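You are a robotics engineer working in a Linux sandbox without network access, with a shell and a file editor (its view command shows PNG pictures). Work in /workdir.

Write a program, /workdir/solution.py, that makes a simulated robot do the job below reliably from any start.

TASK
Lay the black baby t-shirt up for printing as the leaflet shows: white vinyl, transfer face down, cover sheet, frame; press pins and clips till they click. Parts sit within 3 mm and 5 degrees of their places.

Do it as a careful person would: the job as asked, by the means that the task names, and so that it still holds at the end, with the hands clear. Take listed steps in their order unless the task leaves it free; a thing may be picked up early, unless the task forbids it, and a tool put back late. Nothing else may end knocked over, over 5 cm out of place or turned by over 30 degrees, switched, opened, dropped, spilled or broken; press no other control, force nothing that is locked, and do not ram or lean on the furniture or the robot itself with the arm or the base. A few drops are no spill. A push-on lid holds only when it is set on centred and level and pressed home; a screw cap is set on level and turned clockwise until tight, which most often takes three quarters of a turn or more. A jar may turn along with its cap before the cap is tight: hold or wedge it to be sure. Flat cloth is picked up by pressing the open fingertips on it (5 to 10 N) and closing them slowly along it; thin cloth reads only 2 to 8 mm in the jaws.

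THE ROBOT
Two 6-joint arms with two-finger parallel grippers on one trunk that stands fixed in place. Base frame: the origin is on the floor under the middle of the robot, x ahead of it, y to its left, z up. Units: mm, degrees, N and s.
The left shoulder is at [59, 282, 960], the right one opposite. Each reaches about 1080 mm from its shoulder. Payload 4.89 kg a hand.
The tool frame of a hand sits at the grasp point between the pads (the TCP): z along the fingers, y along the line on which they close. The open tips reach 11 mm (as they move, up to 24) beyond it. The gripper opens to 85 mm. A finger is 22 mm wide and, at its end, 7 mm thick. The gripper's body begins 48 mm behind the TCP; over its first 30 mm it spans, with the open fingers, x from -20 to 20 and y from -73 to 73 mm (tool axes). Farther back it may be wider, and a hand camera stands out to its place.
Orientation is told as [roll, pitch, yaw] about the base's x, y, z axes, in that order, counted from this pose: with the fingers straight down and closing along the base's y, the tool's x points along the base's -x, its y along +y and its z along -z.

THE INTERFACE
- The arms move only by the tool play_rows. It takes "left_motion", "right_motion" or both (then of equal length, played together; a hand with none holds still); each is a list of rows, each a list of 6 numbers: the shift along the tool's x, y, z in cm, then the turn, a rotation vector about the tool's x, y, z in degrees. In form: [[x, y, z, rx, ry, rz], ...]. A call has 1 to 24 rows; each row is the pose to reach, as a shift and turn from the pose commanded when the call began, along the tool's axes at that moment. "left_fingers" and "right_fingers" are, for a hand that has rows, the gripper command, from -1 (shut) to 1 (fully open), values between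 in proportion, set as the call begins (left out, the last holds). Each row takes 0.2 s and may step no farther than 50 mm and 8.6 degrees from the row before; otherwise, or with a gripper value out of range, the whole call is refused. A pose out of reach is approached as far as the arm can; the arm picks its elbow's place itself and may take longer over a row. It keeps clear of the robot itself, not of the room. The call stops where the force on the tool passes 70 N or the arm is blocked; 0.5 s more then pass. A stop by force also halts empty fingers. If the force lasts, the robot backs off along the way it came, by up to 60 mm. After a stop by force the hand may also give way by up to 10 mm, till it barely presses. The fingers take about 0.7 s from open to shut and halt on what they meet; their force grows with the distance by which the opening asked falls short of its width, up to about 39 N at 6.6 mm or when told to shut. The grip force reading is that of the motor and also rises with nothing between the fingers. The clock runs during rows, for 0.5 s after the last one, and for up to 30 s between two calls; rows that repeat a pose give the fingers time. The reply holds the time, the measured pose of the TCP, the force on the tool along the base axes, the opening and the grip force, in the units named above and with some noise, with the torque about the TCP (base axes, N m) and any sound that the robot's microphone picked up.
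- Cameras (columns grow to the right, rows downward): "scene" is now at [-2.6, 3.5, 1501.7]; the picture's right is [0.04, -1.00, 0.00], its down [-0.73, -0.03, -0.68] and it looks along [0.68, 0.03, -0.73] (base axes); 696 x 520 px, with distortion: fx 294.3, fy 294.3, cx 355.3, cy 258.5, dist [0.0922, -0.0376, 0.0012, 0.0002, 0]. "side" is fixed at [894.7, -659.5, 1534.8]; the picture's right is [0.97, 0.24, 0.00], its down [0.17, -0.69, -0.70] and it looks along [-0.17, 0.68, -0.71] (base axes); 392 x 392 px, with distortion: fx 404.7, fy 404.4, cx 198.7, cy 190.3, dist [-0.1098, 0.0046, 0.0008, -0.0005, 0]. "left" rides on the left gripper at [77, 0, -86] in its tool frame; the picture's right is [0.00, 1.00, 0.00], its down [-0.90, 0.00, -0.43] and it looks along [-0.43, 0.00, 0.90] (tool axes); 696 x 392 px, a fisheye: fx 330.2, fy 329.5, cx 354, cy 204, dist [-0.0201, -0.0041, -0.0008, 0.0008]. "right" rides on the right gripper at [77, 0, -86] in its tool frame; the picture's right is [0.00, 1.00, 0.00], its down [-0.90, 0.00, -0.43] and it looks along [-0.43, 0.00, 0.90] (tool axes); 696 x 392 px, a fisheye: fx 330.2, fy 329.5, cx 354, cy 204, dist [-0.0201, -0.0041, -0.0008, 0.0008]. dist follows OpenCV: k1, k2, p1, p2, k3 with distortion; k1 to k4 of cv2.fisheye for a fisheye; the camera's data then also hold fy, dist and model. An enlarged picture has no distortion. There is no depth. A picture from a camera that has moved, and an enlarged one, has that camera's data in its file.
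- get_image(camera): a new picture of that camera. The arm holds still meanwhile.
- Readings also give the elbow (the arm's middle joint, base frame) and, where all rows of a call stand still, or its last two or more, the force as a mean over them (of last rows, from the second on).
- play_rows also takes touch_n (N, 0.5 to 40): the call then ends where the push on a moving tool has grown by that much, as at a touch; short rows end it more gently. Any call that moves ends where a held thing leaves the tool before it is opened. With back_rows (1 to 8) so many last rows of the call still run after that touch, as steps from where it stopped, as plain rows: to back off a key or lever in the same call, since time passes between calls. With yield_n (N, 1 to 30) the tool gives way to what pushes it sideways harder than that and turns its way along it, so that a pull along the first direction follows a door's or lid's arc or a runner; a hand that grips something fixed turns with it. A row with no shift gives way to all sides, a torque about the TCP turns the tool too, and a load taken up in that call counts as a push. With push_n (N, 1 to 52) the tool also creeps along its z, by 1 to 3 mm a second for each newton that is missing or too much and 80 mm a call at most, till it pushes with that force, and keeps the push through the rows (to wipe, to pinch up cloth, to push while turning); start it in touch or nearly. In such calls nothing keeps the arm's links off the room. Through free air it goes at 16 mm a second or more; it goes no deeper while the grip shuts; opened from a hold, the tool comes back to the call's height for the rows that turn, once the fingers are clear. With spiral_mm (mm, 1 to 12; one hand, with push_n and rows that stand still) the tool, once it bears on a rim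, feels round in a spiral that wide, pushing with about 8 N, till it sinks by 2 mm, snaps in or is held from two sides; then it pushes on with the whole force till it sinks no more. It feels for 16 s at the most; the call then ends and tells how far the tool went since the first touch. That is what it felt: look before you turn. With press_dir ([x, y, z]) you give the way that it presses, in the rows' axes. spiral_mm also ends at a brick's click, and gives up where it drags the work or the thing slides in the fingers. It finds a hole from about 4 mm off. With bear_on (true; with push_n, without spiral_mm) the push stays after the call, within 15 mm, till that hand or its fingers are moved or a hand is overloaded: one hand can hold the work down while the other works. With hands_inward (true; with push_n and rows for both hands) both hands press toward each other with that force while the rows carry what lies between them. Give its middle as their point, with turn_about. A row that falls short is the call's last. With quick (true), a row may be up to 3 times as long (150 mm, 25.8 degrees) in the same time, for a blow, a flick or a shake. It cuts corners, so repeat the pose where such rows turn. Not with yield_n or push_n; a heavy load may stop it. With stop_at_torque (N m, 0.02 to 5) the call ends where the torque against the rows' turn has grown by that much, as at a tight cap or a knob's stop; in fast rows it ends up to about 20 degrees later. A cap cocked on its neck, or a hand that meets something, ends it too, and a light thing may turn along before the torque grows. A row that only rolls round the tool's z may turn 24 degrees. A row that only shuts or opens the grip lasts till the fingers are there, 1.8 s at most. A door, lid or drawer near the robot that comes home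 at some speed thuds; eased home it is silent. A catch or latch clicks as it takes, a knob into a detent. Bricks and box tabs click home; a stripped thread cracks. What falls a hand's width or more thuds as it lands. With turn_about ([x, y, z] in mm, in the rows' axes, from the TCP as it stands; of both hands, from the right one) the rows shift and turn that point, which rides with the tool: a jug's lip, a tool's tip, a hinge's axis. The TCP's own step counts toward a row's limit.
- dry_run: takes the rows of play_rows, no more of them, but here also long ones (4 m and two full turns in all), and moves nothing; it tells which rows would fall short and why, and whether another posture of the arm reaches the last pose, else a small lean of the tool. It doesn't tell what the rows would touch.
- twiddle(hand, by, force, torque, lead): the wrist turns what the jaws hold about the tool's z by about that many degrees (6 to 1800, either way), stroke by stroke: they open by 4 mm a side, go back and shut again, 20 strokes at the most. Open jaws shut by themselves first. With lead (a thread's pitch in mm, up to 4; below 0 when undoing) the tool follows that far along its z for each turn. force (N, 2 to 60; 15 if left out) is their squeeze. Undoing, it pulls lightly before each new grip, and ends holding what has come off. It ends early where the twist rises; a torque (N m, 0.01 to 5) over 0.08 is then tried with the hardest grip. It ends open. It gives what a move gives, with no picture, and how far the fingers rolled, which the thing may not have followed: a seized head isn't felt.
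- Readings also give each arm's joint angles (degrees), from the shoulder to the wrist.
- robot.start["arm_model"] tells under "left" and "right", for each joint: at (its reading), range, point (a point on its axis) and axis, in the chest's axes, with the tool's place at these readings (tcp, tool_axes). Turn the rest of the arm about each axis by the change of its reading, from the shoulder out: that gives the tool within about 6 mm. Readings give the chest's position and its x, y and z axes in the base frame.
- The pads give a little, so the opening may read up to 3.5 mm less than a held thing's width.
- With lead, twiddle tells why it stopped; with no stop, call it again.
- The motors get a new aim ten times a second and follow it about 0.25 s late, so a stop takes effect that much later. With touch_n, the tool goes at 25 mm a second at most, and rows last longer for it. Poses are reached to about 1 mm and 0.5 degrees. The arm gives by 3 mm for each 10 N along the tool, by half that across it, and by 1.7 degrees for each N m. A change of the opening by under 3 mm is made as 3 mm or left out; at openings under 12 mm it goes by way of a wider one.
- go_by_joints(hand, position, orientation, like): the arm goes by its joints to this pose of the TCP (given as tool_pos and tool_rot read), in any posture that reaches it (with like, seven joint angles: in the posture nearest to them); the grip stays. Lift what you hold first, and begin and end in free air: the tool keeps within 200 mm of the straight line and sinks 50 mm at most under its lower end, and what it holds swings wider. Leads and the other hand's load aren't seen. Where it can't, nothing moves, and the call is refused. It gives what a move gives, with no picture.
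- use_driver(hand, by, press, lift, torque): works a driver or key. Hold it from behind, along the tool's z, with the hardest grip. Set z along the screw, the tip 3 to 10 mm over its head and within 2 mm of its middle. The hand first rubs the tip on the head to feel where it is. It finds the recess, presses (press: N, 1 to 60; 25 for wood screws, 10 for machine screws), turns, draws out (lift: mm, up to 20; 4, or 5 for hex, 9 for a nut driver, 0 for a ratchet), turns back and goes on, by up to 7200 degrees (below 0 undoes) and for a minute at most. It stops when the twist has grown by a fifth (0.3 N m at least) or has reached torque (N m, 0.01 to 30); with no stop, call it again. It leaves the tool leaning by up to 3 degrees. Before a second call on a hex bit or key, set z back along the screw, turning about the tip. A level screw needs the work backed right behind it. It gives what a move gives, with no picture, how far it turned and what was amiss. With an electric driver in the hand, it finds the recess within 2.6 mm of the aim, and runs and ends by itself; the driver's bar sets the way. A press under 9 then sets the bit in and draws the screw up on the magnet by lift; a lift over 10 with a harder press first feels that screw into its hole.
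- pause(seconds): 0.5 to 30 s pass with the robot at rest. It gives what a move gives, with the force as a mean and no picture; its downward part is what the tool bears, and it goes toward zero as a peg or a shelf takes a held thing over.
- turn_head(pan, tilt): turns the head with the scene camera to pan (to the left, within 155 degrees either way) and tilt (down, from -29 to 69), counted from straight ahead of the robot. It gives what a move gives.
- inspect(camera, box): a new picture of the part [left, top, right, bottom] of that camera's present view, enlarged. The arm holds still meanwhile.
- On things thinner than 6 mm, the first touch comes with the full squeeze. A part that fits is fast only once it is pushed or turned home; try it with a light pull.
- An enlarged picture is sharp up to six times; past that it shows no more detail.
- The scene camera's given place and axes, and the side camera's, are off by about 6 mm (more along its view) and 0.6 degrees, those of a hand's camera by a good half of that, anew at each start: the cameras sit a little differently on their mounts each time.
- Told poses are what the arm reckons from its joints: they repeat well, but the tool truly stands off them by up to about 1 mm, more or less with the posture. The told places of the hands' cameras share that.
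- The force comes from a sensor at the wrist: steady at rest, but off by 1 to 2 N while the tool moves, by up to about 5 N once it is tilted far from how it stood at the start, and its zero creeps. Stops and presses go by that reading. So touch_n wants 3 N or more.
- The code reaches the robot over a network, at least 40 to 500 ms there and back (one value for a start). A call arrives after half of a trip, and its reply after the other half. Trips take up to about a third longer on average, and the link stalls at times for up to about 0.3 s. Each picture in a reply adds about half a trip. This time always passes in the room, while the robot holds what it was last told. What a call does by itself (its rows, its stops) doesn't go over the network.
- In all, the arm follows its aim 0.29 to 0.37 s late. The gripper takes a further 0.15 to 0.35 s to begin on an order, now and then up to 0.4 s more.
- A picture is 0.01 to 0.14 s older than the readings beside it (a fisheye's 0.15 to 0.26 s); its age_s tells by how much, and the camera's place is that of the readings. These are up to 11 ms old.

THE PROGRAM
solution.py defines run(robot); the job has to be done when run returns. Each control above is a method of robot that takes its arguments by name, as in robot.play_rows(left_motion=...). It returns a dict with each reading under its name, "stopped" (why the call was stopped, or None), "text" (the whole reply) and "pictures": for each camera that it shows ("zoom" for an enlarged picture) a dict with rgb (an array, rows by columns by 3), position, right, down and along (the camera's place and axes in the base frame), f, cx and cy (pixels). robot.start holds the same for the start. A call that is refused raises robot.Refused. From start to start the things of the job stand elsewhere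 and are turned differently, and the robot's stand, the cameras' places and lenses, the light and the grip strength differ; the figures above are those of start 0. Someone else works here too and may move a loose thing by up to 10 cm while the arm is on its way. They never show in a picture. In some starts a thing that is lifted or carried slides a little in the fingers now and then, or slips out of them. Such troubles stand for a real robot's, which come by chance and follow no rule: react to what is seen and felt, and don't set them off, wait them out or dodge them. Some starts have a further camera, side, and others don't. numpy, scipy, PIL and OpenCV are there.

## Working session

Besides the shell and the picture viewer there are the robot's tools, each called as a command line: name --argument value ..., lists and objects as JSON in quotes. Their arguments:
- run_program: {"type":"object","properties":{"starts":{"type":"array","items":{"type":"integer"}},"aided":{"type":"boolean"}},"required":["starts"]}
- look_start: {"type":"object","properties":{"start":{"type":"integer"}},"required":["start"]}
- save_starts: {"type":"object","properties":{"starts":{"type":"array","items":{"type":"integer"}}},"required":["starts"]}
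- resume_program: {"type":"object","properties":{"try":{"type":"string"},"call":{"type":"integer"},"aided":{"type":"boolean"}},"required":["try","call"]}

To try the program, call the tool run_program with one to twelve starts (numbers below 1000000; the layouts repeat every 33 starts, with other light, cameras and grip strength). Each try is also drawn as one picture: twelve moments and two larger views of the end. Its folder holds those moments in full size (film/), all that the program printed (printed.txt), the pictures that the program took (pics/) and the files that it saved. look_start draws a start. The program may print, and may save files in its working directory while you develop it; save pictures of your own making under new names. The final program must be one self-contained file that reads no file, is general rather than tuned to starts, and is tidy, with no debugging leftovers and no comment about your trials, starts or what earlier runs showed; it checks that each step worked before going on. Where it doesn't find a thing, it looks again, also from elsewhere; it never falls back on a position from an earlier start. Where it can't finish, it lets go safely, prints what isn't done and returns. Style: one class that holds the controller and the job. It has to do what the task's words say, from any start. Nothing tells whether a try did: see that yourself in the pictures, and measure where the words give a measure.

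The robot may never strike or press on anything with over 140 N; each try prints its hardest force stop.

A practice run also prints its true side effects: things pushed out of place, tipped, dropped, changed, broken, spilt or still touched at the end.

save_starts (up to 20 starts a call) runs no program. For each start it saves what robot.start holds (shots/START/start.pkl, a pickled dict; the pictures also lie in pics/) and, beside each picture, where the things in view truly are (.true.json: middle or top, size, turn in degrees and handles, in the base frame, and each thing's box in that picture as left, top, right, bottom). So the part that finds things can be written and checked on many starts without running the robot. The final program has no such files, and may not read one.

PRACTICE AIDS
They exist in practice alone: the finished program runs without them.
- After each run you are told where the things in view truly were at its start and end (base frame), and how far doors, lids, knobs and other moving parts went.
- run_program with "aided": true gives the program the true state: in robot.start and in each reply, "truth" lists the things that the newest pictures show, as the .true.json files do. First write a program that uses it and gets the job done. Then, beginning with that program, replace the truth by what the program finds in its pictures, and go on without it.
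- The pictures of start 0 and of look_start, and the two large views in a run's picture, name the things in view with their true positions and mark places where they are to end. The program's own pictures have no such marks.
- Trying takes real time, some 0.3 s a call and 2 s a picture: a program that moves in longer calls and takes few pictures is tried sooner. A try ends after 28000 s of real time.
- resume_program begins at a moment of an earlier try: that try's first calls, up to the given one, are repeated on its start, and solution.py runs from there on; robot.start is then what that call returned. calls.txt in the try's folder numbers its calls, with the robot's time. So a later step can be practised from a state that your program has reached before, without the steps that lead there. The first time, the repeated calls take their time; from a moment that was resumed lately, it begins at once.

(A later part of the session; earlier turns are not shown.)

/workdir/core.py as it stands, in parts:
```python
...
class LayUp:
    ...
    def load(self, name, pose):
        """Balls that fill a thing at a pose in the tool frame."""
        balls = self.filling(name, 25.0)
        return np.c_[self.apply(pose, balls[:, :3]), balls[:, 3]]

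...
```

run_program --starts '[407658]' --aided true

```text
start 407658: the program ran to its end; ended at 800 s after 301 calls; force stops 0; side effects: none; picture: runs/044_start407658/film.png
truly, at the start (base frame, mm): silicone pad middle [777.0, 102.0, 732.0], turned 102.0 degrees; black baby t-shirt middle [1006.0, 163.0, 735.0], turned -88.0 degrees; white vinyl sheet middle [836.0, -272.0, 729.0], turned -88.0 degrees; sunrise transfer card middle [974.0, -276.0, 729.0], turned -92.0 degrees; brown cover sheet middle [690.0, -293.0, 729.0], turned -85.0 degrees; hold-down frame middle [956.0, -52.0, 732.0], turned -82.0 degrees; register pin middle [621.0, -117.0, 726.0], turned -12.0 degrees; register pin middle [667.0, -64.0, 726.0], turned -31.0 degrees; push clip middle [851.0, 215.0, 729.0], turned -130.0 degrees; push clip middle [731.0, 222.0, 729.0], turned 106.0 degrees; push clip middle [628.0, -173.0, 729.0], turned 40.0 degrees; push clip middle [634.0, 68.0, 729.0], turned -79.0 degrees; microfibre cloth middle [782.0, 502.0, 903.0], its own corners [[658.0, 372.0, 903.0], [902.0, 376.0, 904.0], [900.0, 623.0, 903.0], [657.0, 619.0, 904.0]], 100% lying open; sponge middle [960.0, 390.0, 916.0]; pin block middle [650.0, 165.0, 727.0], turned -90.0 degrees; small spray bottle middle [1100.0, 420.0, 1012.0], turned -90.0 degrees
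truly, at the end (base frame, mm): silicone pad middle [807.0, -49.0, 755.0], turned -90.0 degrees; black baby t-shirt middle [811.0, -52.0, 766.0], turned -91.0 degrees; white vinyl sheet middle [836.0, -272.0, 729.0], turned -88.0 degrees; sunrise transfer card middle [974.0, -276.0, 729.0], turned -92.0 degrees; brown cover sheet middle [690.0, -293.0, 729.0], turned -85.0 degrees; hold-down frame middle [956.0, -52.0, 732.0], turned -82.0 degrees; register pin middle [783.0, 23.0, 760.0], turned 146.0 degrees; register pin middle [782.0, -123.0, 756.0], turned -91.0 degrees; push clip middle [640.0, 1.0, 729.0], turned -114.0 degrees; push clip middle [731.0, 222.0, 729.0], turned 106.0 degrees; push clip middle [628.0, -173.0, 729.0], turned 40.0 degrees; push clip middle [634.0, 68.0, 729.0], turned -79.0 degrees; leaflet middle [1126.0, -160.0, 865.0], turned -90.0 degrees; pin block middle [650.0, 165.0, 727.0], turned -90.0 degrees; microfibre cloth middle [782.0, 502.0, 903.0], its own corners [[658.0, 372.0, 903.0], [902.0, 376.0, 904.0], [900.0, 623.0, 903.0], [657.0, 619.0, 904.0]], 100% lying open; grooved post middle [900.0, -482.0, 802.0], turned -90.0 degrees
truly, parts that move: small spray bottle trigger turns from 0 (shut) to 20 (open) degrees: -0 at the start, -0 to -0 on the way, -0 at the end
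laid 4 cpu 69 wall 757
```

```bash
cd /workdir && cp final_v2.py solution.py; cut -c1-260 runs/044_start407658/log.txt | grep -v -E "^\[[0-9]+ t=[0-9]+\]    (pin|clip|cand)" | sed -n 20,110p
```

```text
[85 t=236] remeasure pad 0.88 [-1.32  0.34 -0.38  0.   -0.   -0.11]
[87 t=244] down False [ 0.15  0.16 -0.05] [ 0.2 -0.4  0. ]
[88 t=246] width 3.1 40.8 [ 0.1 -0.1 -0.2]
[90 t=250] lifted 3.1 [ 0.7 -0.5 -1.9] [0.09, 0.16, -0.01]
[91 t=250] hold 0.92 [-0.1   0.48 -0.34  0.13 -0.68  0.06]
[91 t=250]       true-model pad [-0.7  1.3 -0.8] tilt 0 1 yaw 90.0 90
[94 t=260] hold 0.96 [ 0.32  0.39 -0.02  0.37  0.53  0.24]
[94 t=260]       true-model pad [-0.5  0.5 -0.2] tilt 1 1 yaw -90.0 -90
[94 t=260] platen 0.89 [ 0.2   0.32  0.04 -0.    0.    0.05]
[96 t=263] hold 0.89 [-0.12  0.32  0.62 -0.33 -0.67  0.04]
[96 t=263]       true-model pad [-0.6  0.2 -0.6] tilt 0 1 yaw -90.0 -90
[96 t=263] platen 0.93 [-0.21  0.22 -0.16  0.    0.    0.04]
[99 t=270] laid [-0.27  0.62  1.82 -0.03  0.18 -0.12] [ 0.6 -0.1  0.5]
[104 t=278] rests 0.88 [-0.3   1.11  0.9  -0.18  0.01 -0.07] 1.1
[104 t=278]       true-model pad [ 0.4  1.3 -0.3] tilt 0 0 yaw -90.0 -90
[104 t=278] == c3 1
[106 t=283]       true-model pin 1 [ 0.3  0.7 -0.5] tilt 95 95 yaw -31.0 -31
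[106 t=283] MOVE pin 1 lay right lean -35.0 w 8.0 out [0. 0. 0.] from [647. -53. 729. -31.  95.] goal [ 783. -122.  732.   90.    0.]
[109 t=295] remeasure pin 1 0.42 [-0.07 -0.7   0.75 -0.    0.   -0.  ]
[111 t=304] down True [ 0.12  0.42 -1.78] [-0.4  0.7  1.9]
[112 t=305] width 8.1 45.5 [-0.1 -0.1  2. ]
[114 t=310] lifted 8.1 [0.4 0.  1. ] [-0.1, -0.08, -0.03]
[130 t=350]    >> heard: snap 84.8 8.1
[130 t=350]    push 0@9.5 5@9.4 7@8.8 9@6.8 11@6.3 14@5.6 18@4.5 14@1.2
[130 t=350] pushed True [ 0.2  -0.37  1.48 -0.06 -0.8   0.15] 8.1
[136 t=360] == c4 2
[138 t=364]       true-model pin 2 [-0.4 -0.9 -0.5] tilt 95 95 yaw -12.0 -12
[138 t=364] MOVE pin 2 lay right lean 40.0 w 8.0 out [0. 0. 0.] from [ 599. -111.  729.  -12.   95.] goal [783.  24. 732. -30.   0.]
[140 t=370] remeasure pin 2 0.39 [-0.02 -0.7   0.27  0.   -0.    0.  ]
[143 t=380] down True [ 0.05  0.32 -1.66] [-0.1  0.4  2.4]
[144 t=382] width 8.1 45.5 [0.4 0.3 2. ]
[146 t=386] lifted 8.1 [ 0.3 -0.2  1.1] [-0.07, -0.17, -0.08]
[172 t=436]    push 0@10.7 3@10.3 5@9.7 6@9.2 9@8.4 10@6.4 13@6.2 19@6.1 19@5.8 22@5.6 28@5.3 30@5.1 32@4.8 33@4.7 38@4.5 44@4.3 46@4.2 50@3.7 53@2.5
[172 t=436] pushed False [ 3.39 -0.25  2.29  0.96  0.5   0.62] 8.1
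[203 t=504]    push 1@4.5 4@4.4 7@4.2 10@4.3 14@4.0 16@3.9 19@3.8 23@3.7 26@3.6 30@3.5 33@3.4 36@3.3 40@3.1 43@2.9 45@2.8 48@2.7 52@2.4
[203 t=504] on top False 51.5 2.4465002255566333
[204 t=506] == c5 3
[207 t=515]       true-model shirt [ 0.3 -0.4 -0.7] tilt 0 0 yaw -88.0 -88
[209 t=530]       true-model clip 1 [-0.7 -0.3 -0.7] tilt 0 0 yaw -130.0 0
[209 t=530] MOVE clip 1 shift left lean 0.0 w 16.0 out [0. 0. 0.] from [852. 215. 721.   0.   0.] goal [641.   2. 721.  15.   0.]
[211 t=543] remeasure clip 1 1.0 [-1.12  0.27  0.   -0.    0.    0.  ]
[214 t=553] down False [-0.18 -0.09 -0.25] [-0.3 -0.2  0.5]
[215 t=555] width 15.6 46.1 [-0.1  0.2 -0.2]
[217 t=559] lifted 15.6 [-0.3  0.1 -0.4] [-0.02, -0.01, 0.0]
[222 t=574] set down [ 0.19 -0.11 -0.2 ]
[224 t=578] == c6 3
[226 t=584]       true-model shirt [ 0.2 -0.6 -0.6] tilt 0 0 yaw -88.0 -88
[226 t=584] MOVE shirt drag left lean 12.0 w 0.0 out [-168.   36.    0.] from [977. 162. 721. -88.   0.] goal [893. 192. 721. -88.   0.]
[230 t=602] remeasure shirt 0.91 [-0.17  0.04  0.09  0.    0.    0.03]
[235 t=614] drag 0.15204641831530807 [-1.6  1.1  9. ]
[236 t=619] dragged [ 4.  -0.9  6.7]
[237 t=621] == c7 3
[239 t=625]       true-model shirt [-0.7 -1.1 -0.9] tilt 0 0 yaw -87.0 -87
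[239 t=625] MOVE shirt drag left lean 0.0 w 0.0 out [-84.  12.   0.] from [894. 193. 721. -87.   0.] goal [810. 205. 721. -87.   0.]
[242 t=637] remeasure shirt 0.87 [-0.15 -0.31 -0.07 -0.   -0.    0.05]
[247 t=650] drag -0.43895625712002584 [-3.   0.9  9.3]
[248 t=654] dragged [ 4.5 -1.1  8.1]
[249 t=656] == c8 3
[251 t=660]       true-model shirt [ 0.5 -1.2 -0.8] tilt 0 0 yaw -87.0 -87
[251 t=660] MOVE shirt shift left lean 0.0 w 3.0 out [0. 0. 0.] from [811. 205. 721. -87.   0.] goal [832. 192. 721. 135.   0.]
[254 t=675] remeasure shirt 0.64 [ 0.82  0.31  0.01  0.    0.   -0.06]
[258 t=686] down False [-0.13 -0.56  0.96] [0.6 0.2 0.6]
[259 t=688] width 2.9 40.8 [0.4 0.  0.4]
[261 t=692] lifted 2.9 [ 0.2 -0.1 -0.9] [0.01, -0.03, -0.01]
[262 t=692] hold 0.93 [ 0.    0.02 -0.68  0.34  0.39 -0.18]
[262 t=692]       true-model shirt [-0.6 -0.  -0.7] tilt 0 0 yaw -87.0 -87
[265 t=702] hold 0.79 [ 0.34 -0.05  0.19 -0.1  -0.51  0.25]
[265 t=702]       true-model shirt [ 0.4 -0.7 -0.1] tilt 0 0 yaw 135.0 135
[267 t=710] set down [ 0.36 -0.31 -0.04]
[269 t=714] == c9 3
[271 t=718]       true-model shirt [-0.4 -1.1 -0.9] tilt 0 0 yaw 135.0 135
[271 t=718] MOVE shirt lay right lean 8.0 w 3.0 out [0. 0. 0.] from [834. 191. 721. 135.   0.] goal [783. -49. 750. -90.   0.]
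[276 t=737] remeasure shirt 0.32 [-1.1   0.45  0.06 -0.    0.    0.16]
[280 t=748] down False [-0.79  0.11  0.55] [ 1.   0.3 -0.3]
[281 t=750] width 2.9 40.9 [ 1.3  0.2 -0.4]
[283 t=754] lifted 2.9 [ 0.6  0.2 -2.2] [-0.11, 0.12, -0.03]
[284 t=754] hold 0.85 [-0.18  0.15 -0.65  0.39 -0.08 -0.36]
[284 t=754]       true-model shirt [-0.5  0.3 -0.5] tilt 0 0 yaw 135.0 135
[288 t=769] hold 0.92 [-0.06 -0.12 -0.08 -0.09 -0.31  0.55]
[288 t=769]       true-model shirt [-0.4 -0.3 -0.9] tilt 0 0 yaw -90.0 -90
[288 t=769] platen 0.95 [ 0.14  0.25 -0.01  0.   -0.    0.  ]
[290 t=771] hold 0.8 [-0.48 -0.36 -3.58 -0.59  1.94  0.57]
[290 t=771]       true-model shirt [ 0.7 -0.2  3.7] tilt 0 2 yaw -90.0 -89
[290 t=771] platen 0.94 [ 0.13  0.43 -0.01  0.   -0.   -0.  ]
[294 t=782] laid [ 0.59  0.09 19.02 -0.02 -0.05  0.03] [ 0.5  0.9 -1.3]
[296 t=792] laid [ 0.25 -0.07 -0.19 -0.6   0.56 -0.  ] [1.6 0.3 1.1]
[301 t=799] rests 0.78 [ 0.8  -0.02  1.79 -0.27  1.   -0.84] 3.1
[301 t=799]       true-model shirt [ 0.4 -1.7  1.2] tilt 2 0 yaw -91.0 -90
```

```bash
cd /workdir && grep -B3 -H "on top" runs/0[2-4]*/log.txt | grep -E "push|on top" | sed 's/runs\///; s/\/log.txt//' | cut -c1-240 | tail -70
```

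```text
031_start43-[221 t=512] pushed False [-0.79 -1.6  -6.37 -1.49 -2.62  0.49] 7.9
031_start43-[236 t=542]    push 0@3.1 4@3.0 8@2.9 11@2.8 15@2.7 16@1.3
031_start43:[236 t=542] on top True 15.700000000000001 1.2786711000508149
031_start46-[212 t=445] pushed False [-0.29 -1.45 -6.21 -1.54 -2.85  0.9 ] 8.0
031_start46-[231 t=487]    push -0@3.1 3@3.0 6@2.9 10@2.9 13@2.8 14@1.2
031_start46:[231 t=487] on top True 13.600000000000001 1.1638860250386642
032_start67-[563 t=1500] pushed False [ 1.29 -0.58 -3.55 -0.03 -0.5  -0.08] 15.5
032_start67-[581 t=1532]    push 0@0.3 3@0.2 7@0.1 10@-0.1 14@-0.2 18@-0.4 20@-0.9
032_start67:[581 t=1532] on top True 19.7 -0.8757213306074618
033_start73-[423 t=916]    push 1@0.0 4@-0.1 7@-0.2 11@-0.4 14@-0.6 16@-1.5
033_start73:[423 t=916] on top True 16.2 -1.463524067379467
033_start76-[608 t=1562]    push 1@0.3 4@0.2 7@0.1 11@-0.0 15@-0.1 18@-0.2 20@-0.2 23@-0.4 26@-1.5
033_start76:[608 t=1562] on top True 25.900000000000002 -1.5270677083864257
033_start79-[526 t=1129]    push -0@6.2 4@6.2 7@6.2 11@6.2 14@6.2 16@5.7 18@4.4 19@3.5 21@3.4 23@2.4 25@1.3 26@0.6 26@-2.1 23@-5.8
033_start79-[526 t=1129] pushed False [ 5.09  1.12 -5.73  0.19 -0.93 -0.26] 15.6
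033_start79-[540 t=1152]    push
033_start79:[540 t=1152] on top False -0.4 -4.016342245503552
034_start80-[114 t=271] pushed False [-0.22 -0.83 -3.17 -0.42 -1.11  0.31] 8.0
034_start80-[131 t=304]    push 1@4.0 4@4.0 8@3.9 12@3.8 15@3.8 19@3.9 22@3.8 20@0.1
034_start80:[131 t=304] on top True 19.8 0.06463009192634672
034_start80-[380 t=838]    push 1@0.6 4@0.5 8@0.3 11@0.2 14@0.1 17@-0.3 18@-1.2 21@-1.3 24@-1.4 28@-1.4 32@-1.5 35@-1.5 39@-1.6 42@-1.6 46@-1.7 49@-1.7 53@-1.7
034_start80:[380 t=838] on top False 53.2 -1.6883913377168938
034_start81-[187 t=444]    push
034_start81:[187 t=444] on top False 0.2 -3.722683325022558
035_start100-[578 t=1227] pushed False [-0.16  0.08 -3.92 -0.64 -1.91  0.18] 15.6
035_start100-[592 t=1259]    push 1@-0.8
035_start100:[592 t=1259] on top True 0.9 -0.759454358168
035_start104-[117 t=274] pushed False [-1.19 -1.37 -3.3   0.01 -1.4   0.16] 8.1
035_start104-[139 t=318]    push 1@4.3 4@4.2 7@4.2 10@4.1 13@4.1 17@3.9 20@3.8 23@3.9 25@3.8 25@0.8
035_start104:[139 t=318] on top True 25.4 0.8185553075064718
035_start105-[197 t=441] pushed False [-1.31  0.65 -3.31  0.3  -0.7  -0.48] 7.9
035_start105-[218 t=483]    push 0@4.1 4@4.1 8@4.1 11@4.1 14@4.0 18@4.1 22@3.8 25@3.7 22@0.4
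035_start105:[218 t=483] on top True 21.7 0.42592028866636156
035_start85-[400 t=895] pushed False [ 1.2   0.38 -4.7   0.1  -0.3   0.03] 15.7
035_start85-[410 t=914]    push 1@-0.6
035_start85:[410 t=914] on top True 0.7 -0.5835976295229557
040_start22-[152 t=406] pushed False [ 0.01 -0.74 -4.17 -0.25 -1.    0.61] 8.1
040_start22-[176 t=459]    push -0@0.5 3@0.4 7@0.4 10@0.4 13@0.3 17@0.2 21@0.2 25@0.1 28@0.1 32@0.1 36@0.1 40@0.1 41@0.1 45@0.1 50@-0.0
040_start22:[176 t=459] on top False 50.1 -0.04073863240034825
040_start53-[463 t=1051]    push 1@8.3 4@8.6 8@8.5 1@2.2 4@2.1 6@2.0 10@1.9 13@1.8 17@1.4 20@1.3 24@1.3 25@-0.2 27@-0.2 30@-0.4 27@-4.2
040_start53-[463 t=1051] pushed False [ 0.09  1.26 -4.05  1.3  -0.14 -0.14] 15.6
040_start53-[488 t=1097]    push 0@-1.2 4@-1.2 7@-1.3 11@-1.4 14@-1.5 18@-1.5 21@-1.6 25@-1.7 28@-1.8 30@-1.8 34@-1.9 38@-1.9 41@-1.9 45@-1.9 49@-1.9 52@-2.0
040_start53:[488 t=1097] on top False 52.1 -1.992019899075899
041_start22-[154 t=401] pushed False [-0.38 -0.91 -3.95 -0.35 -1.1   0.28] 8.1
041_start22-[176 t=448]    push -0@4.0 3@4.0 7@4.0 10@4.0 14@3.9 17@3.9 21@3.5 19@0.2
041_start22:[176 t=448] on top True 18.599999999999998 0.18744225490615918
042_start138-[193 t=428] pushed False [ 0.79 -1.24 -2.47 -0.37 -2.21  0.7 ] 7.9
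042_start138-[211 t=466]    push 1@1.7 4@1.7 7@1.6 11@1.5 14@1.5 18@0.8
042_start138:[211 t=466] on top True 17.7 0.8127416600436845
044_start407658-[172 t=436]    push 0@10.7 3@10.3 5@9.7 6@9.2 9@8.4 10@6.4 13@6.2 19@6.1 19@5.8 22@5.6 28@5.3 30@5.1 32@4.8 33@4.7 38@4.5 44@4.3 46@4.2 50@3.7 53@2.5
044_start407658-[172 t=436] pushed False [ 3.39 -0.25  2.29  0.96  0.5   0.62] 8.1
044_start407658-[203 t=504]    push 1@4.5 4@4.4 7@4.2 10@4.3 14@4.0 16@3.9 19@3.8 23@3.7 26@3.6 30@3.5 33@3.4 36@3.3 40@3.1 43@2.9 45@2.8 48@2.7 52@2.4
044_start407658:[203 t=504] on top False 51.5 2.4465002255566333
```

```bash
cd /workdir && cat > t32.py <<'E'
import pickle,sys,numpy as np
L=pickle.load(open(sys.argv[1]+'/log.pkl','rb'))
for v in L['views']:
    for t in v['truth']:
        if t['name']=='register pin' and t['centre'][2]>745: print(v['n'],v['hand'],{k:t[k] for k in t if k not in('name','box')})
print({k:(c[0]) for k,c in L['cks'].items()})
print(L['platen'])
E
python3 t32.py runs/044_start407658 | cut -c1-330 | head -30; cat ck.py; cat d4.py | head -40; grep -c "" runs/044_start407658/calls.txt; sed -n 144,175p runs/044_start407658/calls.txt | tr '\n' ';'
```

```text
138 right {'centre': [782.0, -123.0, 756.0], 'size': [13.0, 13.0, 47.0], 'yaw': -91.0, 'tilt': 0, 'foot_top_z': [732.0, 779.0]}
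140 right {'centre': [782.0, -123.0, 756.0], 'size': [13.0, 13.0, 47.0], 'yaw': -91.0, 'tilt': 0, 'foot_top_z': [732.0, 779.0]}
207 left {'centre': [784.0, 21.0, 760.0], 'size': [13.0, 13.0, 47.0], 'yaw': 146.0, 'tilt': 7, 'foot_top_z': [735.0, 784.0]}
207 left {'centre': [782.0, -123.0, 756.0], 'size': [13.0, 13.0, 47.0], 'yaw': -91.0, 'tilt': 0, 'foot_top_z': [732.0, 779.0]}
209 left {'centre': [784.0, 21.0, 760.0], 'size': [13.0, 13.0, 47.0], 'yaw': 146.0, 'tilt': 7, 'foot_top_z': [735.0, 784.0]}
209 left {'centre': [782.0, -123.0, 756.0], 'size': [13.0, 13.0, 47.0], 'yaw': -91.0, 'tilt': 0, 'foot_top_z': [732.0, 779.0]}
211 left {'centre': [784.0, 21.0, 760.0], 'size': [13.0, 13.0, 47.0], 'yaw': 146.0, 'tilt': 7, 'foot_top_z': [735.0, 784.0]}
211 left {'centre': [782.0, -123.0, 756.0], 'size': [13.0, 13.0, 47.0], 'yaw': -91.0, 'tilt': 0, 'foot_top_z': [732.0, 779.0]}
226 left {'centre': [784.0, 21.0, 760.0], 'size': [13.0, 13.0, 47.0], 'yaw': 146.0, 'tilt': 7, 'foot_top_z': [735.0, 784.0]}
226 left {'centre': [782.0, -123.0, 756.0], 'size': [13.0, 13.0, 47.0], 'yaw': -91.0, 'tilt': 0, 'foot_top_z': [732.0, 779.0]}
230 left {'centre': [784.0, 21.0, 760.0], 'size': [13.0, 13.0, 47.0], 'yaw': 146.0, 'tilt': 7, 'foot_top_z': [735.0, 784.0]}
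230 left {'centre': [782.0, -123.0, 756.0], 'size': [13.0, 13.0, 47.0], 'yaw': -91.0, 'tilt': 0, 'foot_top_z': [732.0, 779.0]}
239 left {'centre': [784.0, 21.0, 760.0], 'size': [13.0, 13.0, 47.0], 'yaw': 146.0, 'tilt': 7, 'foot_top_z': [735.0, 784.0]}
239 left {'centre': [782.0, -123.0, 756.0], 'size': [13.0, 13.0, 47.0], 'yaw': -91.0, 'tilt': 0, 'foot_top_z': [732.0, 779.0]}
242 left {'centre': [784.0, 21.0, 760.0], 'size': [13.0, 13.0, 47.0], 'yaw': 146.0, 'tilt': 7, 'foot_top_z': [735.0, 784.0]}
242 left {'centre': [782.0, -123.0, 756.0], 'size': [13.0, 13.0, 47.0], 'yaw': -91.0, 'tilt': 0, 'foot_top_z': [732.0, 779.0]}
251 left {'centre': [784.0, 21.0, 760.0], 'size': [13.0, 13.0, 47.0], 'yaw': 146.0, 'tilt': 7, 'foot_top_z': [735.0, 784.0]}
251 left {'centre': [782.0, -123.0, 756.0], 'size': [13.0, 13.0, 47.0], 'yaw': -91.0, 'tilt': 0, 'foot_top_z': [732.0, 779.0]}
254 left {'centre': [784.0, 21.0, 760.0], 'size': [13.0, 13.0, 47.0], 'yaw': 146.0, 'tilt': 7, 'foot_top_z': [735.0, 784.0]}
254 left {'centre': [782.0, -123.0, 756.0], 'size': [13.0, 13.0, 47.0], 'yaw': -91.0, 'tilt': 0, 'foot_top_z': [732.0, 779.0]}
262 left {'centre': [784.0, 21.0, 760.0], 'size': [13.0, 13.0, 47.0], 'yaw': 146.0, 'tilt': 7, 'foot_top_z': [735.0, 784.0]}
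262 left {'centre': [782.0, -123.0, 756.0], 'size': [13.0, 13.0, 47.0], 'yaw': -91.0, 'tilt': 0, 'foot_top_z': [732.0, 779.0]}
265 left {'centre': [784.0, 21.0, 760.0], 'size': [13.0, 13.0, 47.0], 'yaw': 146.0, 'tilt': 7, 'foot_top_z': [735.0, 784.0]}
265 left {'centre': [782.0, -123.0, 756.0], 'size': [13.0, 13.0, 47.0], 'yaw': -91.0, 'tilt': 0, 'foot_top_z': [732.0, 779.0]}
271 left {'centre': [784.0, 21.0, 760.0], 'size': [13.0, 13.0, 47.0], 'yaw': 146.0, 'tilt': 7, 'foot_top_z': [735.0, 784.0]}
271 left {'centre': [782.0, -123.0, 756.0], 'size': [13.0, 13.0, 47.0], 'yaw': -91.0, 'tilt': 0, 'foot_top_z': [732.0, 779.0]}
276 right {'centre': [784.0, 21.0, 760.0], 'size': [13.0, 13.0, 47.0], 'yaw': 146.0, 'tilt': 7, 'foot_top_z': [735.0, 784.0]}
276 right {'centre': [782.0, -123.0, 756.0], 'size': [13.0, 13.0, 47.0], 'yaw': -91.0, 'tilt': 0, 'foot_top_z': [732.0, 779.0]}
284 right {'centre': [784.0, 21.0, 760.0], 'size': [13.0, 13.0, 47.0], 'yaw': 146.0, 'tilt': 7, 'foot_top_z': [735.0, 784.0]}
284 right {'centre': [782.0, -123.0, 756.0], 'size': [13.0, 13.0, 47.0], 'yaw': -91.0, 'tilt': 0, 'foot_top_z': [732.0, 779.0]}
# usage: ck.py run tag  -> appends CK to solution.py, prints the call number
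import sys,pickle,base64,re
run,tag=sys.argv[1:3]; t,st=pickle.load(open(f'runs/{run}/log.pkl','rb'))['cks'][tag]
open('solution.py','a').write(f"\nCK={base64.b64encode(pickle.dumps(st))!r}\n")
print(t); L=open(f'runs/{run}/calls.txt').read().split('\n')
for l in L:
    m=re.findall(r'[\d.]+',l)
    if len(m)>1 and abs(float(m[1])-t)<1.5: print(l[:100])
def run(robot):
    J=Dev(robot); J.restore(CK); hand='right'
    from PIL import Image
    def shot(tag):
        r=robot.inspect(camera='left',box=[230,100,470,340])['pictures']['zoom']; Image.fromarray(r['rgb']).save(f'z_{tag}.png')
    t0=J.tool(hand); c=J.apply(J.things['platen'],(0,-40,10))
    # left camera low, from the left side
    best=None
    for yaw in range(0,360,15):
        for lean in (-30,-40,-20,40,50,60):
            pose=J.tool_pose((0,0,0),yaw,lean); cam=pose@J.LENS
            pose=J.shifted(pose,c-270*cam[:3,2]-cam[:3,3]); cam=pose@J.LENS
            if cam[1,2]<-0.6 and cam[0,2]>-0.2 and J.room('left',[pose],85.,J.clutter())[0]>15:
                if best is None or cam[2,2]>best[0]: best=(cam[2,2],pose,yaw,lean)
    print(best[0],best[2:],best[1][:3,3])
    path=J.route('left',J.tool('left'),best[1],85.); J.follow('left',path,85.)
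    for i,h in enumerate((30,10,0,-4,-8,-11,-14)):
        J.line(hand,J.raised(t0,h),step=3.); shot(i); print(h,J.force(hand),J.state['right_wrist_torque'])
    J.set_fingers(hand,18.); shot(7)
301
144 381.5 s play_rows;145 383.6 s play_rows;146 385.9 s play_rows;147 390.7 s play_rows;148 392.8 s play_rows;149 395.6 s play_rows;150 397.3 s play_rows;151 399.1 s play_rows;152 400.8 s play_rows;153 402.6 s play_rows;154 404.6 s play_rows;155 406.3 s play_rows;156 408.1 s play_rows;157 409.9 s play_rows;158 411.6 s play_rows;159 413.4 s play_rows;160 415.1 s play_rows;161 416.9 s play_rows;162 418.8 s play_rows;163 420.5 s play_rows;164 422.3 s play_rows;165 424.0 s play_rows;166 425.8 s play_rows;167 427.6 s play_rows;168 429.4 s play_rows;169 431.1 s play_rows;170 432.9 s play_rows;171 434.6 s play_rows;172 436.4 s play_rows;173 437.9 s play_rows;174 439.4 s play_rows;175 441.0 s play_rows;
```

```bash
cd /workdir && for r in "034_start80 380" "040_start22 176" "040_start53 488" "035_start100 592"; do set -- $r; echo "== $1"; grep -B12 "^\[$2 .*on top" runs/$1/log.txt | cut -c1-250 | tail -9; done; echo; cat runs/0[34]*/log.txt | grep -o "heard: [a-z ,;]*" | sort | uniq -c; echo; grep -h -B1 "pushed" runs/04[02]*/log.txt | grep -v "^--" | paste - - | grep -E " (7\.|8\.)[0-9]$" | sed 's/\[[0-9]* t=[0-9]*\]//g' | cut -c1-230
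```

```text
== 034_start80
[343 t=759] MOVE clip 2 lay left lean -0.0 w 16.0 out [0. 4. 0.] from [714.  61. 720.  -0.   0.] goal [825.  42. 769. -90.   0.]
[348 t=776] remeasure clip 2 1.0 [-1.35  0.25  0.    0.    0.   -0.  ]
[351 t=785] down False [ 0.22 -0.56 -0.49] [-0.2  0.5  0.6]
[352 t=786] width 15.6 47.8 [-2.4 -0.4  0.2]
[356 t=793] lifted 15.6 [ 0.3  0.3 -0.1] [-0.02, 0.05, -0.01]
[358 t=800] INJECT clip 2 0.62
[359 t=801] dropped at [825.  42. 800. -90.   0.]
[380 t=838]    push 1@0.6 4@0.5 8@0.3 11@0.2 14@0.1 17@-0.3 18@-1.2 21@-1.3 24@-1.4 28@-1.4 32@-1.5 35@-1.5 39@-1.6 42@-1.6 46@-1.7 49@-1.7 53@-1.7
[380 t=838] on top False 53.2 -1.6883913377168938
== 040_start22
[122 t=340] remeasure pin 1 0.57 [-0.04 -1.3   0.43 -0.   -0.   -0.  ]
[125 t=350] down False [ 0.02  0.18 -2.05] [ 0.1 -0.8  6. ]
[126 t=352] width 8.1 45.9 [-1.5 -0.2  7.2]
[128 t=356] lifted 8.1 [ 0.3 -0.7  2.4] [-0.15, 0.12, 0.09]
[152 t=406]    push 0@9.7 4@9.9 7@9.4 9@8.9 9@7.3 11@7.2 15@6.2 17@5.7 20@5.1 23@4.0 22@1.7 23@0.2 23@-2.4 23@-4.5
[152 t=406] pushed False [ 0.01 -0.74 -4.17 -0.25 -1.    0.61] 8.1
[153 t=408]    >> heard: snap 84.8 8.1
[176 t=459]    push -0@0.5 3@0.4 7@0.4 10@0.4 13@0.3 17@0.2 21@0.2 25@0.1 28@0.1 32@0.1 36@0.1 40@0.1 41@0.1 45@0.1 50@-0.0
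[176 t=459] on top False 50.1 -0.04073863240034825
== 040_start53
[426 t=969] MOVE clip 2 lay right lean -20.0 w 16.0 out [0. 0. 0.] from [662. 308. 721.  -0.   0.] goal [825. -92. 770. -75.   0.]
[431 t=988] remeasure clip 2 1.0 [-1.09  0.07 -0.02  0.    0.    0.  ]
[436 t=1000] down False [-0.2   0.2  -0.69] [ 0.2 -0.7  1. ]
[437 t=1002] width 15.6 44.0 [ 0.1 -0.7  0.4]
[439 t=1007] lifted 15.6 [-0.2 -0.9 -0.1] [0.12, -0.08, 0.0]
[463 t=1051]    push 1@8.3 4@8.6 8@8.5 1@2.2 4@2.1 6@2.0 10@1.9 13@1.8 17@1.4 20@1.3 24@1.3 25@-0.2 27@-0.2 30@-0.4 27@-4.2
[463 t=1051] pushed False [ 0.09  1.26 -4.05  1.3  -0.14 -0.14] 15.6
[488 t=1097]    push 0@-1.2 4@-1.2 7@-1.3 11@-1.4 14@-1.5 18@-1.5 21@-1.6 25@-1.7 28@-1.8 30@-1.8 34@-1.9 38@-1.9 41@-1.9 45@-1.9 49@-1.9 52@-2.0
[488 t=1097] on top False 52.1 -1.992019899075899
== 035_start100
[516 t=1133] lifted 15.6 [ 1.9  2.9 -2.7] [-0.09, -0.08, -0.18]
[532 t=1164]    push 1@9.6 4@9.6 7@9.6 10@9.5 13@9.3 16@9.0 18@9.0
[544 t=1181]    push 2@9.5 4@9.4 7@9.4 10@9.3 13@9.2 15@8.7 16@8.5
[557 t=1199]    push 1@9.4 4@9.3 7@9.3 10@9.3 13@9.2 16@8.8 17@8.6
[578 t=1227]    push 2@8.2 4@8.0 1@4.3 3@3.2 2@0.7 4@0.6 7@0.4 10@0.3 13@0.1 14@-0.8 18@-1.0 20@-1.8 23@-1.8 24@-1.9 27@-2.0 30@-2.1 34@-2.2 33@-4.5
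[578 t=1227] pushed False [-0.16  0.08 -3.92 -0.64 -1.91  0.18] 15.6
[592 t=1259]    >> heard: snap 25.7 0.0
[592 t=1259]    push 1@-0.8
[592 t=1259] on top True 0.9 -0.759454358168

    308 heard: snap 
      3 heard: thud 
      1 heard: thud, thud 
      1 heard: thud, thud, thud 

    push 0@9.7 4@9.9 7@9.4 9@8.9 9@7.3 11@7.2 15@6.2 17@5.7 20@5.1 23@4.0 22@1.7 23@0.2 23@-2.4 23@-4.5	 pushed False [ 0.01 -0.74 -4.17 -0.25 -1.    0.61] 8.1
    push 1@9.9 5@9.6 8@8.8 10@7.8 12@6.5 14@6.0 17@5.5 22@4.6 23@4.2 24@2.3 24@0.4 24@-1.2 18@-6.4	 pushed True [-1.67  0.78 -6.27  0.12 -0.4   0.16] 8.1
    push 1@9.9 5@9.9 7@9.4 9@8.6 10@6.6 13@6.3 16@5.7 18@5.3 22@5.0 23@4.2 19@0.2	 pushed True [ 0.67 -0.38  0.73 -0.32 -1.3   0.46] 7.9
    push 1@7.9 5@7.8 7@7.4 8@5.9 11@5.5 14@4.4 17@3.9 19@3.5 16@-0.3	 pushed True [ 2.   -0.38  0.14 -0.16 -1.2   0.05] 7.9
    push 1@10.0 5@9.7 6@9.0 8@7.1 12@6.4 14@5.9 16@5.1 20@4.4 16@0.9	 pushed True [ 0.07 -0.56  1.31  0.04 -1.    0.32] 8.0
    push -0@8.0 3@7.9 4@6.4 8@5.8 10@5.0 12@4.3 10@0.9	 pushed True [ 0.31 -0.85  1.12  0.01 -0.6  -0.14] 8.0
    push 1@9.2 5@9.2 6@9.0 9@8.2 9@6.6 13@5.9 15@5.6 19@5.1 21@4.6 24@3.8 24@1.6 18@-3.7	 pushed True [-0.11 -1.63 -3.41 -0.2  -0.9   0.25] 8.0
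    push 0@9.1 6@9.0 7@8.4 9@6.8 12@6.3 16@5.5 18@4.9 21@4.2 17@1.0	 pushed True [ 0.03  0.67  1.24  0.18 -0.7  -0.24] 8.0
    push -0@9.1 4@9.0 6@8.3 7@6.5 10@6.3 13@5.7 15@5.2 18@4.4 20@3.9 17@-0.0	 pushed True [-0.2  -0.94  0.32 -0.13 -0.9   0.25] 8.0
    push 1@9.3 5@9.0 7@8.4 8@6.6 11@5.7 13@5.2 16@4.5 12@0.4	 pushed True [-0.15  0.67  0.49  0.21 -0.4   0.11] 8.0
    push 0@7.5 3@7.4 8@6.4 8@5.3 11@4.7 14@4.1 17@3.1 13@-0.4	 pushed True [ 0.71 -0.45 -0.01  0.17 -0.9   0.11] 7.9
    push -1@6.7 3@6.6 6@6.2 7@5.5 10@4.7 12@4.0 9@0.6	 pushed True [ 0.75 -0.24  0.81 -0.29 -0.5   0.45] 7.6
    push -1@9.2 3@9.2 4@7.5 9@6.9 11@6.2 14@5.6 16@4.8 13@1.4	 pushed True [ 0.19 -0.18  1.62  0.23 -0.7  -0.15] 7.9
    push -0@9.3 4@9.3 6@8.7 8@8.3 8@6.6 12@6.1 14@5.7 16@5.2 19@4.6 21@3.9 17@-0.5	 pushed True [ 1.52 -0.44 -0.07 -0.24 -1.2   0.21] 7.9
    push 1@9.4 5@9.0 6@8.2 8@6.2 11@5.6 14@4.9 16@4.5 13@1.0	 pushed True [ 0.04 -0.31  1.2  -0.1  -0.4   0.12] 8.1
    push 1@8.2 4@8.1 6@6.5 7@6.0 10@5.1 12@4.5 9@1.4	 pushed True [-0.03 -0.37  1.74 -0.18 -0.8   0.07] 8.1
    push 0@8.2 4@8.2 5@6.4 8@5.9 10@5.3 12@4.6 10@0.7	 pushed True [ 0.32 -0.6   0.91 -0.35 -0.6   0.21] 8.1
    push 0@9.2 4@9.1 6@8.1 8@6.6 10@6.1 13@5.5 17@4.6 19@4.1 16@0.4	 pushed True [ 0.03 -0.55  0.74 -0.25 -0.8   0.1 ] 8.1
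    push 1@9.3 5@9.3 7@8.5 8@6.4 12@6.0 13@5.4 16@5.0 20@4.2 15@0.2	 pushed True [ 0.06 -0.4   0.46 -0.16 -0.6  -0.23] 8.0
    push 1@9.0 3@8.9 5@7.2 8@6.7 10@6.2 12@5.7 15@4.8 11@0.9	 pushed True [-0.23 -0.42  1.2  -0.41 -0.9   0.07] 8.0
    push -0@9.2 4@9.1 6@8.4 7@6.2 11@5.7 13@5.4 17@4.8 20@4.2 17@0.3	 pushed True [-0.1  -0.21  0.65 -0.06 -1.    0.33] 8.0
    push 1@8.5 3@8.5 6@7.1 9@6.5 11@5.8 14@5.1 17@4.3 13@1.1	 pushed True [-0.3  -0.3   1.29 -0.53 -0.51  0.44] 7.9
    push -0@9.2 5@9.3 7@8.5 8@6.7 11@6.1 14@5.6 19@4.6 12@0.7	 pushed True [-0.07  0.16  0.87  0.04 -0.5  -0.22] 7.9
    push -1@8.0 5@7.6 5@6.5 8@5.5 11@4.8 15@3.7 11@0.4	 pushed True [-0.25  0.01  0.59 -0.26 -0.5   0.2 ] 8.0
    push 0@7.8 4@7.8 4@6.2 7@5.8 9@4.9 11@4.4 14@3.3 11@-0.0	 pushed True [-0.65 -0.01  0.24 -0.19 -0.7   0.39] 7.6
    push -1@7.7 3@7.7 6@7.2 8@6.1 9@5.3 12@4.8 12@2.4 13@0.9	 pushed True [ 0.46 -1.01  1.21 -0.62 -0.71 -0.17] 8.0
    push 0@9.3 5@9.1 7@8.5 8@6.5 11@6.1 13@5.7 17@5.2 20@4.6 24@4.2 18@-0.2	 pushed True [-0.45  1.03  0.02 -0.09 -0.5  -0.19] 8.0
    push 1@9.3 6@9.0 8@8.4 9@6.2 13@5.8 14@5.8 18@4.8 22@4.1 21@1.8 22@0.3 17@-4.3	 pushed True [ 0.17 -1.03 -3.98 -0.52 -0.91  0.07] 7.9
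    push 0@9.8 4@9.8 6@9.3 7@7.5 10@7.1 13@6.3 16@5.9 20@5.0 20@3.2 21@1.4 21@-0.6 17@-4.3	 pushed True [-0.31 -0.46 -4.01 -0.07 -0.8  -0.05] 7.9
    push 0@8.2 3@8.1 7@7.9 8@6.4 12@5.7 14@5.0 18@4.2 15@1.2	 pushed True [ 0.11 -0.87  1.46  0.   -0.8   0.24] 7.9
    push 0@10.1 6@10.0 7@9.5 9@9.0 9@6.9 13@6.7 16@6.4 19@5.6 23@5.1 25@4.1 25@2.2 25@0.2 26@-1.4 30@-1.9 35@-2.0 38@-2.1 42@-2.2 46@-2.5 50@-3.2 55@-3.3	 pushed False [ 0.79 -1.24 -2.47 -0.37 -2.21  0.7 ] 7.9
    push 0@9.3 5@9.4 7@8.9 10@8.1 11@6.2 14@5.8 17@5.1 20@4.7 23@4.3 19@0.2	 pushed True [ 0.13 -0.93  0.51 -0.15 -0.8   0.27] 7.9
    push 1@9.8 4@9.8 6@9.1 7@8.6 8@6.8 12@6.5 14@6.0 17@5.5 21@4.7 23@4.2 21@0.3	 pushed True [ 0.83 -0.54  0.63 -0.16 -1.    0.32] 7.9
    push 1@9.2 5@9.2 7@8.5 8@6.6 11@6.3 13@5.8 16@5.1 19@4.6 15@0.3	 pushed True [ 0.15 -0.36  0.68 -0.11 -0.9   0.2 ] 8.0
    push 1@9.7 5@9.6 6@9.4 9@8.4 9@6.8 13@6.5 14@6.1 17@5.6 20@5.1 22@4.8 24@3.4 25@1.9 25@-0.4 20@-5.9	 pushed True [ 0.09 -0.65 -5.52 -0.39 -1.1   0.38] 8.0
    push 0@9.4 5@9.5 7@8.3 7@6.7 10@6.3 12@5.9 15@4.9 18@4.3 22@3.7 18@0.1	 pushed True [ 0.52 -1.16  0.45 -0.19 -0.9   0.15] 8.0
    push 1@8.6 5@8.5 6@7.9 7@6.3 9@5.8 12@4.8 14@4.4 11@0.2	 pushed True [ 0.09  0.04  0.58 -0.18 -1.   -0.3 ] 8.0
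    push -0@7.9 2@8.1 4@6.7 7@6.0 9@5.3 12@4.2 8@1.1	 pushed True [ 0.36 -0.57  1.25 -0.2  -0.41  0.31] 7.9
    push 1@9.2 4@9.1 6@8.1 8@6.3 11@6.0 12@5.7 16@4.9 18@4.4 21@3.9 18@-0.1	 pushed True [ 0.05 -0.14  0.26 -0.07 -1.   -0.12] 7.9
    push 0@9.5 5@9.5 6@9.0 7@7.0 10@6.5 13@6.0 17@5.2 19@4.6 17@0.9	 pushed True [ 0.38  0.03  1.2  -0.4  -0.9   0.04] 8.1
    push 1@9.3 4@9.3 6@8.4 6@7.0 10@6.6 12@5.8 15@5.1 17@4.6 19@4.1 16@0.4	 pushed True [ 0.75 -0.42  0.81 -0.4  -1.1  -0.06] 8.1
    push 0@9.0 3@9.0 7@8.3 8@6.5 11@6.0 13@5.5 16@4.9 18@4.0 15@0.8	 pushed True [-0.16 -0.02  1.2   0.08 -1.    0.39] 7.9
    push -1@9.2 4@9.2 7@8.6 9@7.7 10@6.4 14@5.8 16@5.4 19@4.8 21@4.3 19@0.1	 pushed True [-0.37 -0.86  0.62 -0.49 -1.41  0.53] 7.9
    push 0@9.4 4@9.4 8@8.7 8@7.3 11@6.6 14@5.9 17@5.1 15@2.6 16@1.2	 pushed True [ 0.11 -0.73  1.48 -0.08 -0.7   0.23] 8.0
    push -0@8.6 5@8.7 7@7.7 9@6.2 12@5.7 14@4.9 16@4.5 20@3.8 17@0.1	 pushed True [ 0.35  0.34  0.27  0.27 -0.5   0.2 ] 8.0
```

```bash
cd /workdir && python3 - <<'E'
import pickle
L=pickle.load(open('runs/044_start407658/log.pkl','rb'))
print({k:c[0] for k,c in L['cks'].items()})
E
cat ed.py; sed -n 134,137p runs/044_start407658/calls.txt; sed -n 200,206p runs/044_start407658/calls.txt
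```

```text
{'c0': 97.0, 'c1': 137.9, 'c2': 213.7, 'c3': 278.3, 'c4': 360.2, 'c5': 506.1, 'c6': 578.5, 'c7': 621.0, 'c8': 655.9, 'c9': 714.3}
def sub(f,a,b,n=1):
    f='src/'+f if '/' not in f and f[0].isdigit() else f
    s=open(f).read(); assert s.count(a)>=1,(f,a); assert n==0 or s.count(a)==n,(f,a,s.count(a)); open(f,'w').write(s.replace(a,b))
def swap(f,name,new):
    """replace a whole method (with its decorators) by new text"""
    import re
    f='src/'+f; s=open(f).read()
    m=re.search(r'(?:    @[^\n]*\n)*    def '+name+r'\(.*?(?=\n\n    (?:@|def |# ---)|\n*\Z)',s,re.S); assert m,name
    new=new.strip('\n')
    open(f,'w').write(s[:m.start()]+new+s[m.end()+(0 if new else 2):])
134 355.9 s play_rows
135 357.8 s play_rows
136 360.2 s play_rows
137 364.2 s play_rows
200 498.5 s play_rows
201 500.3 s play_rows
202 502.0 s play_rows
203 503.8 s play_rows
204 506.1 s play_rows
205 510.8 s play_rows
206 514.7 s play_rows
```

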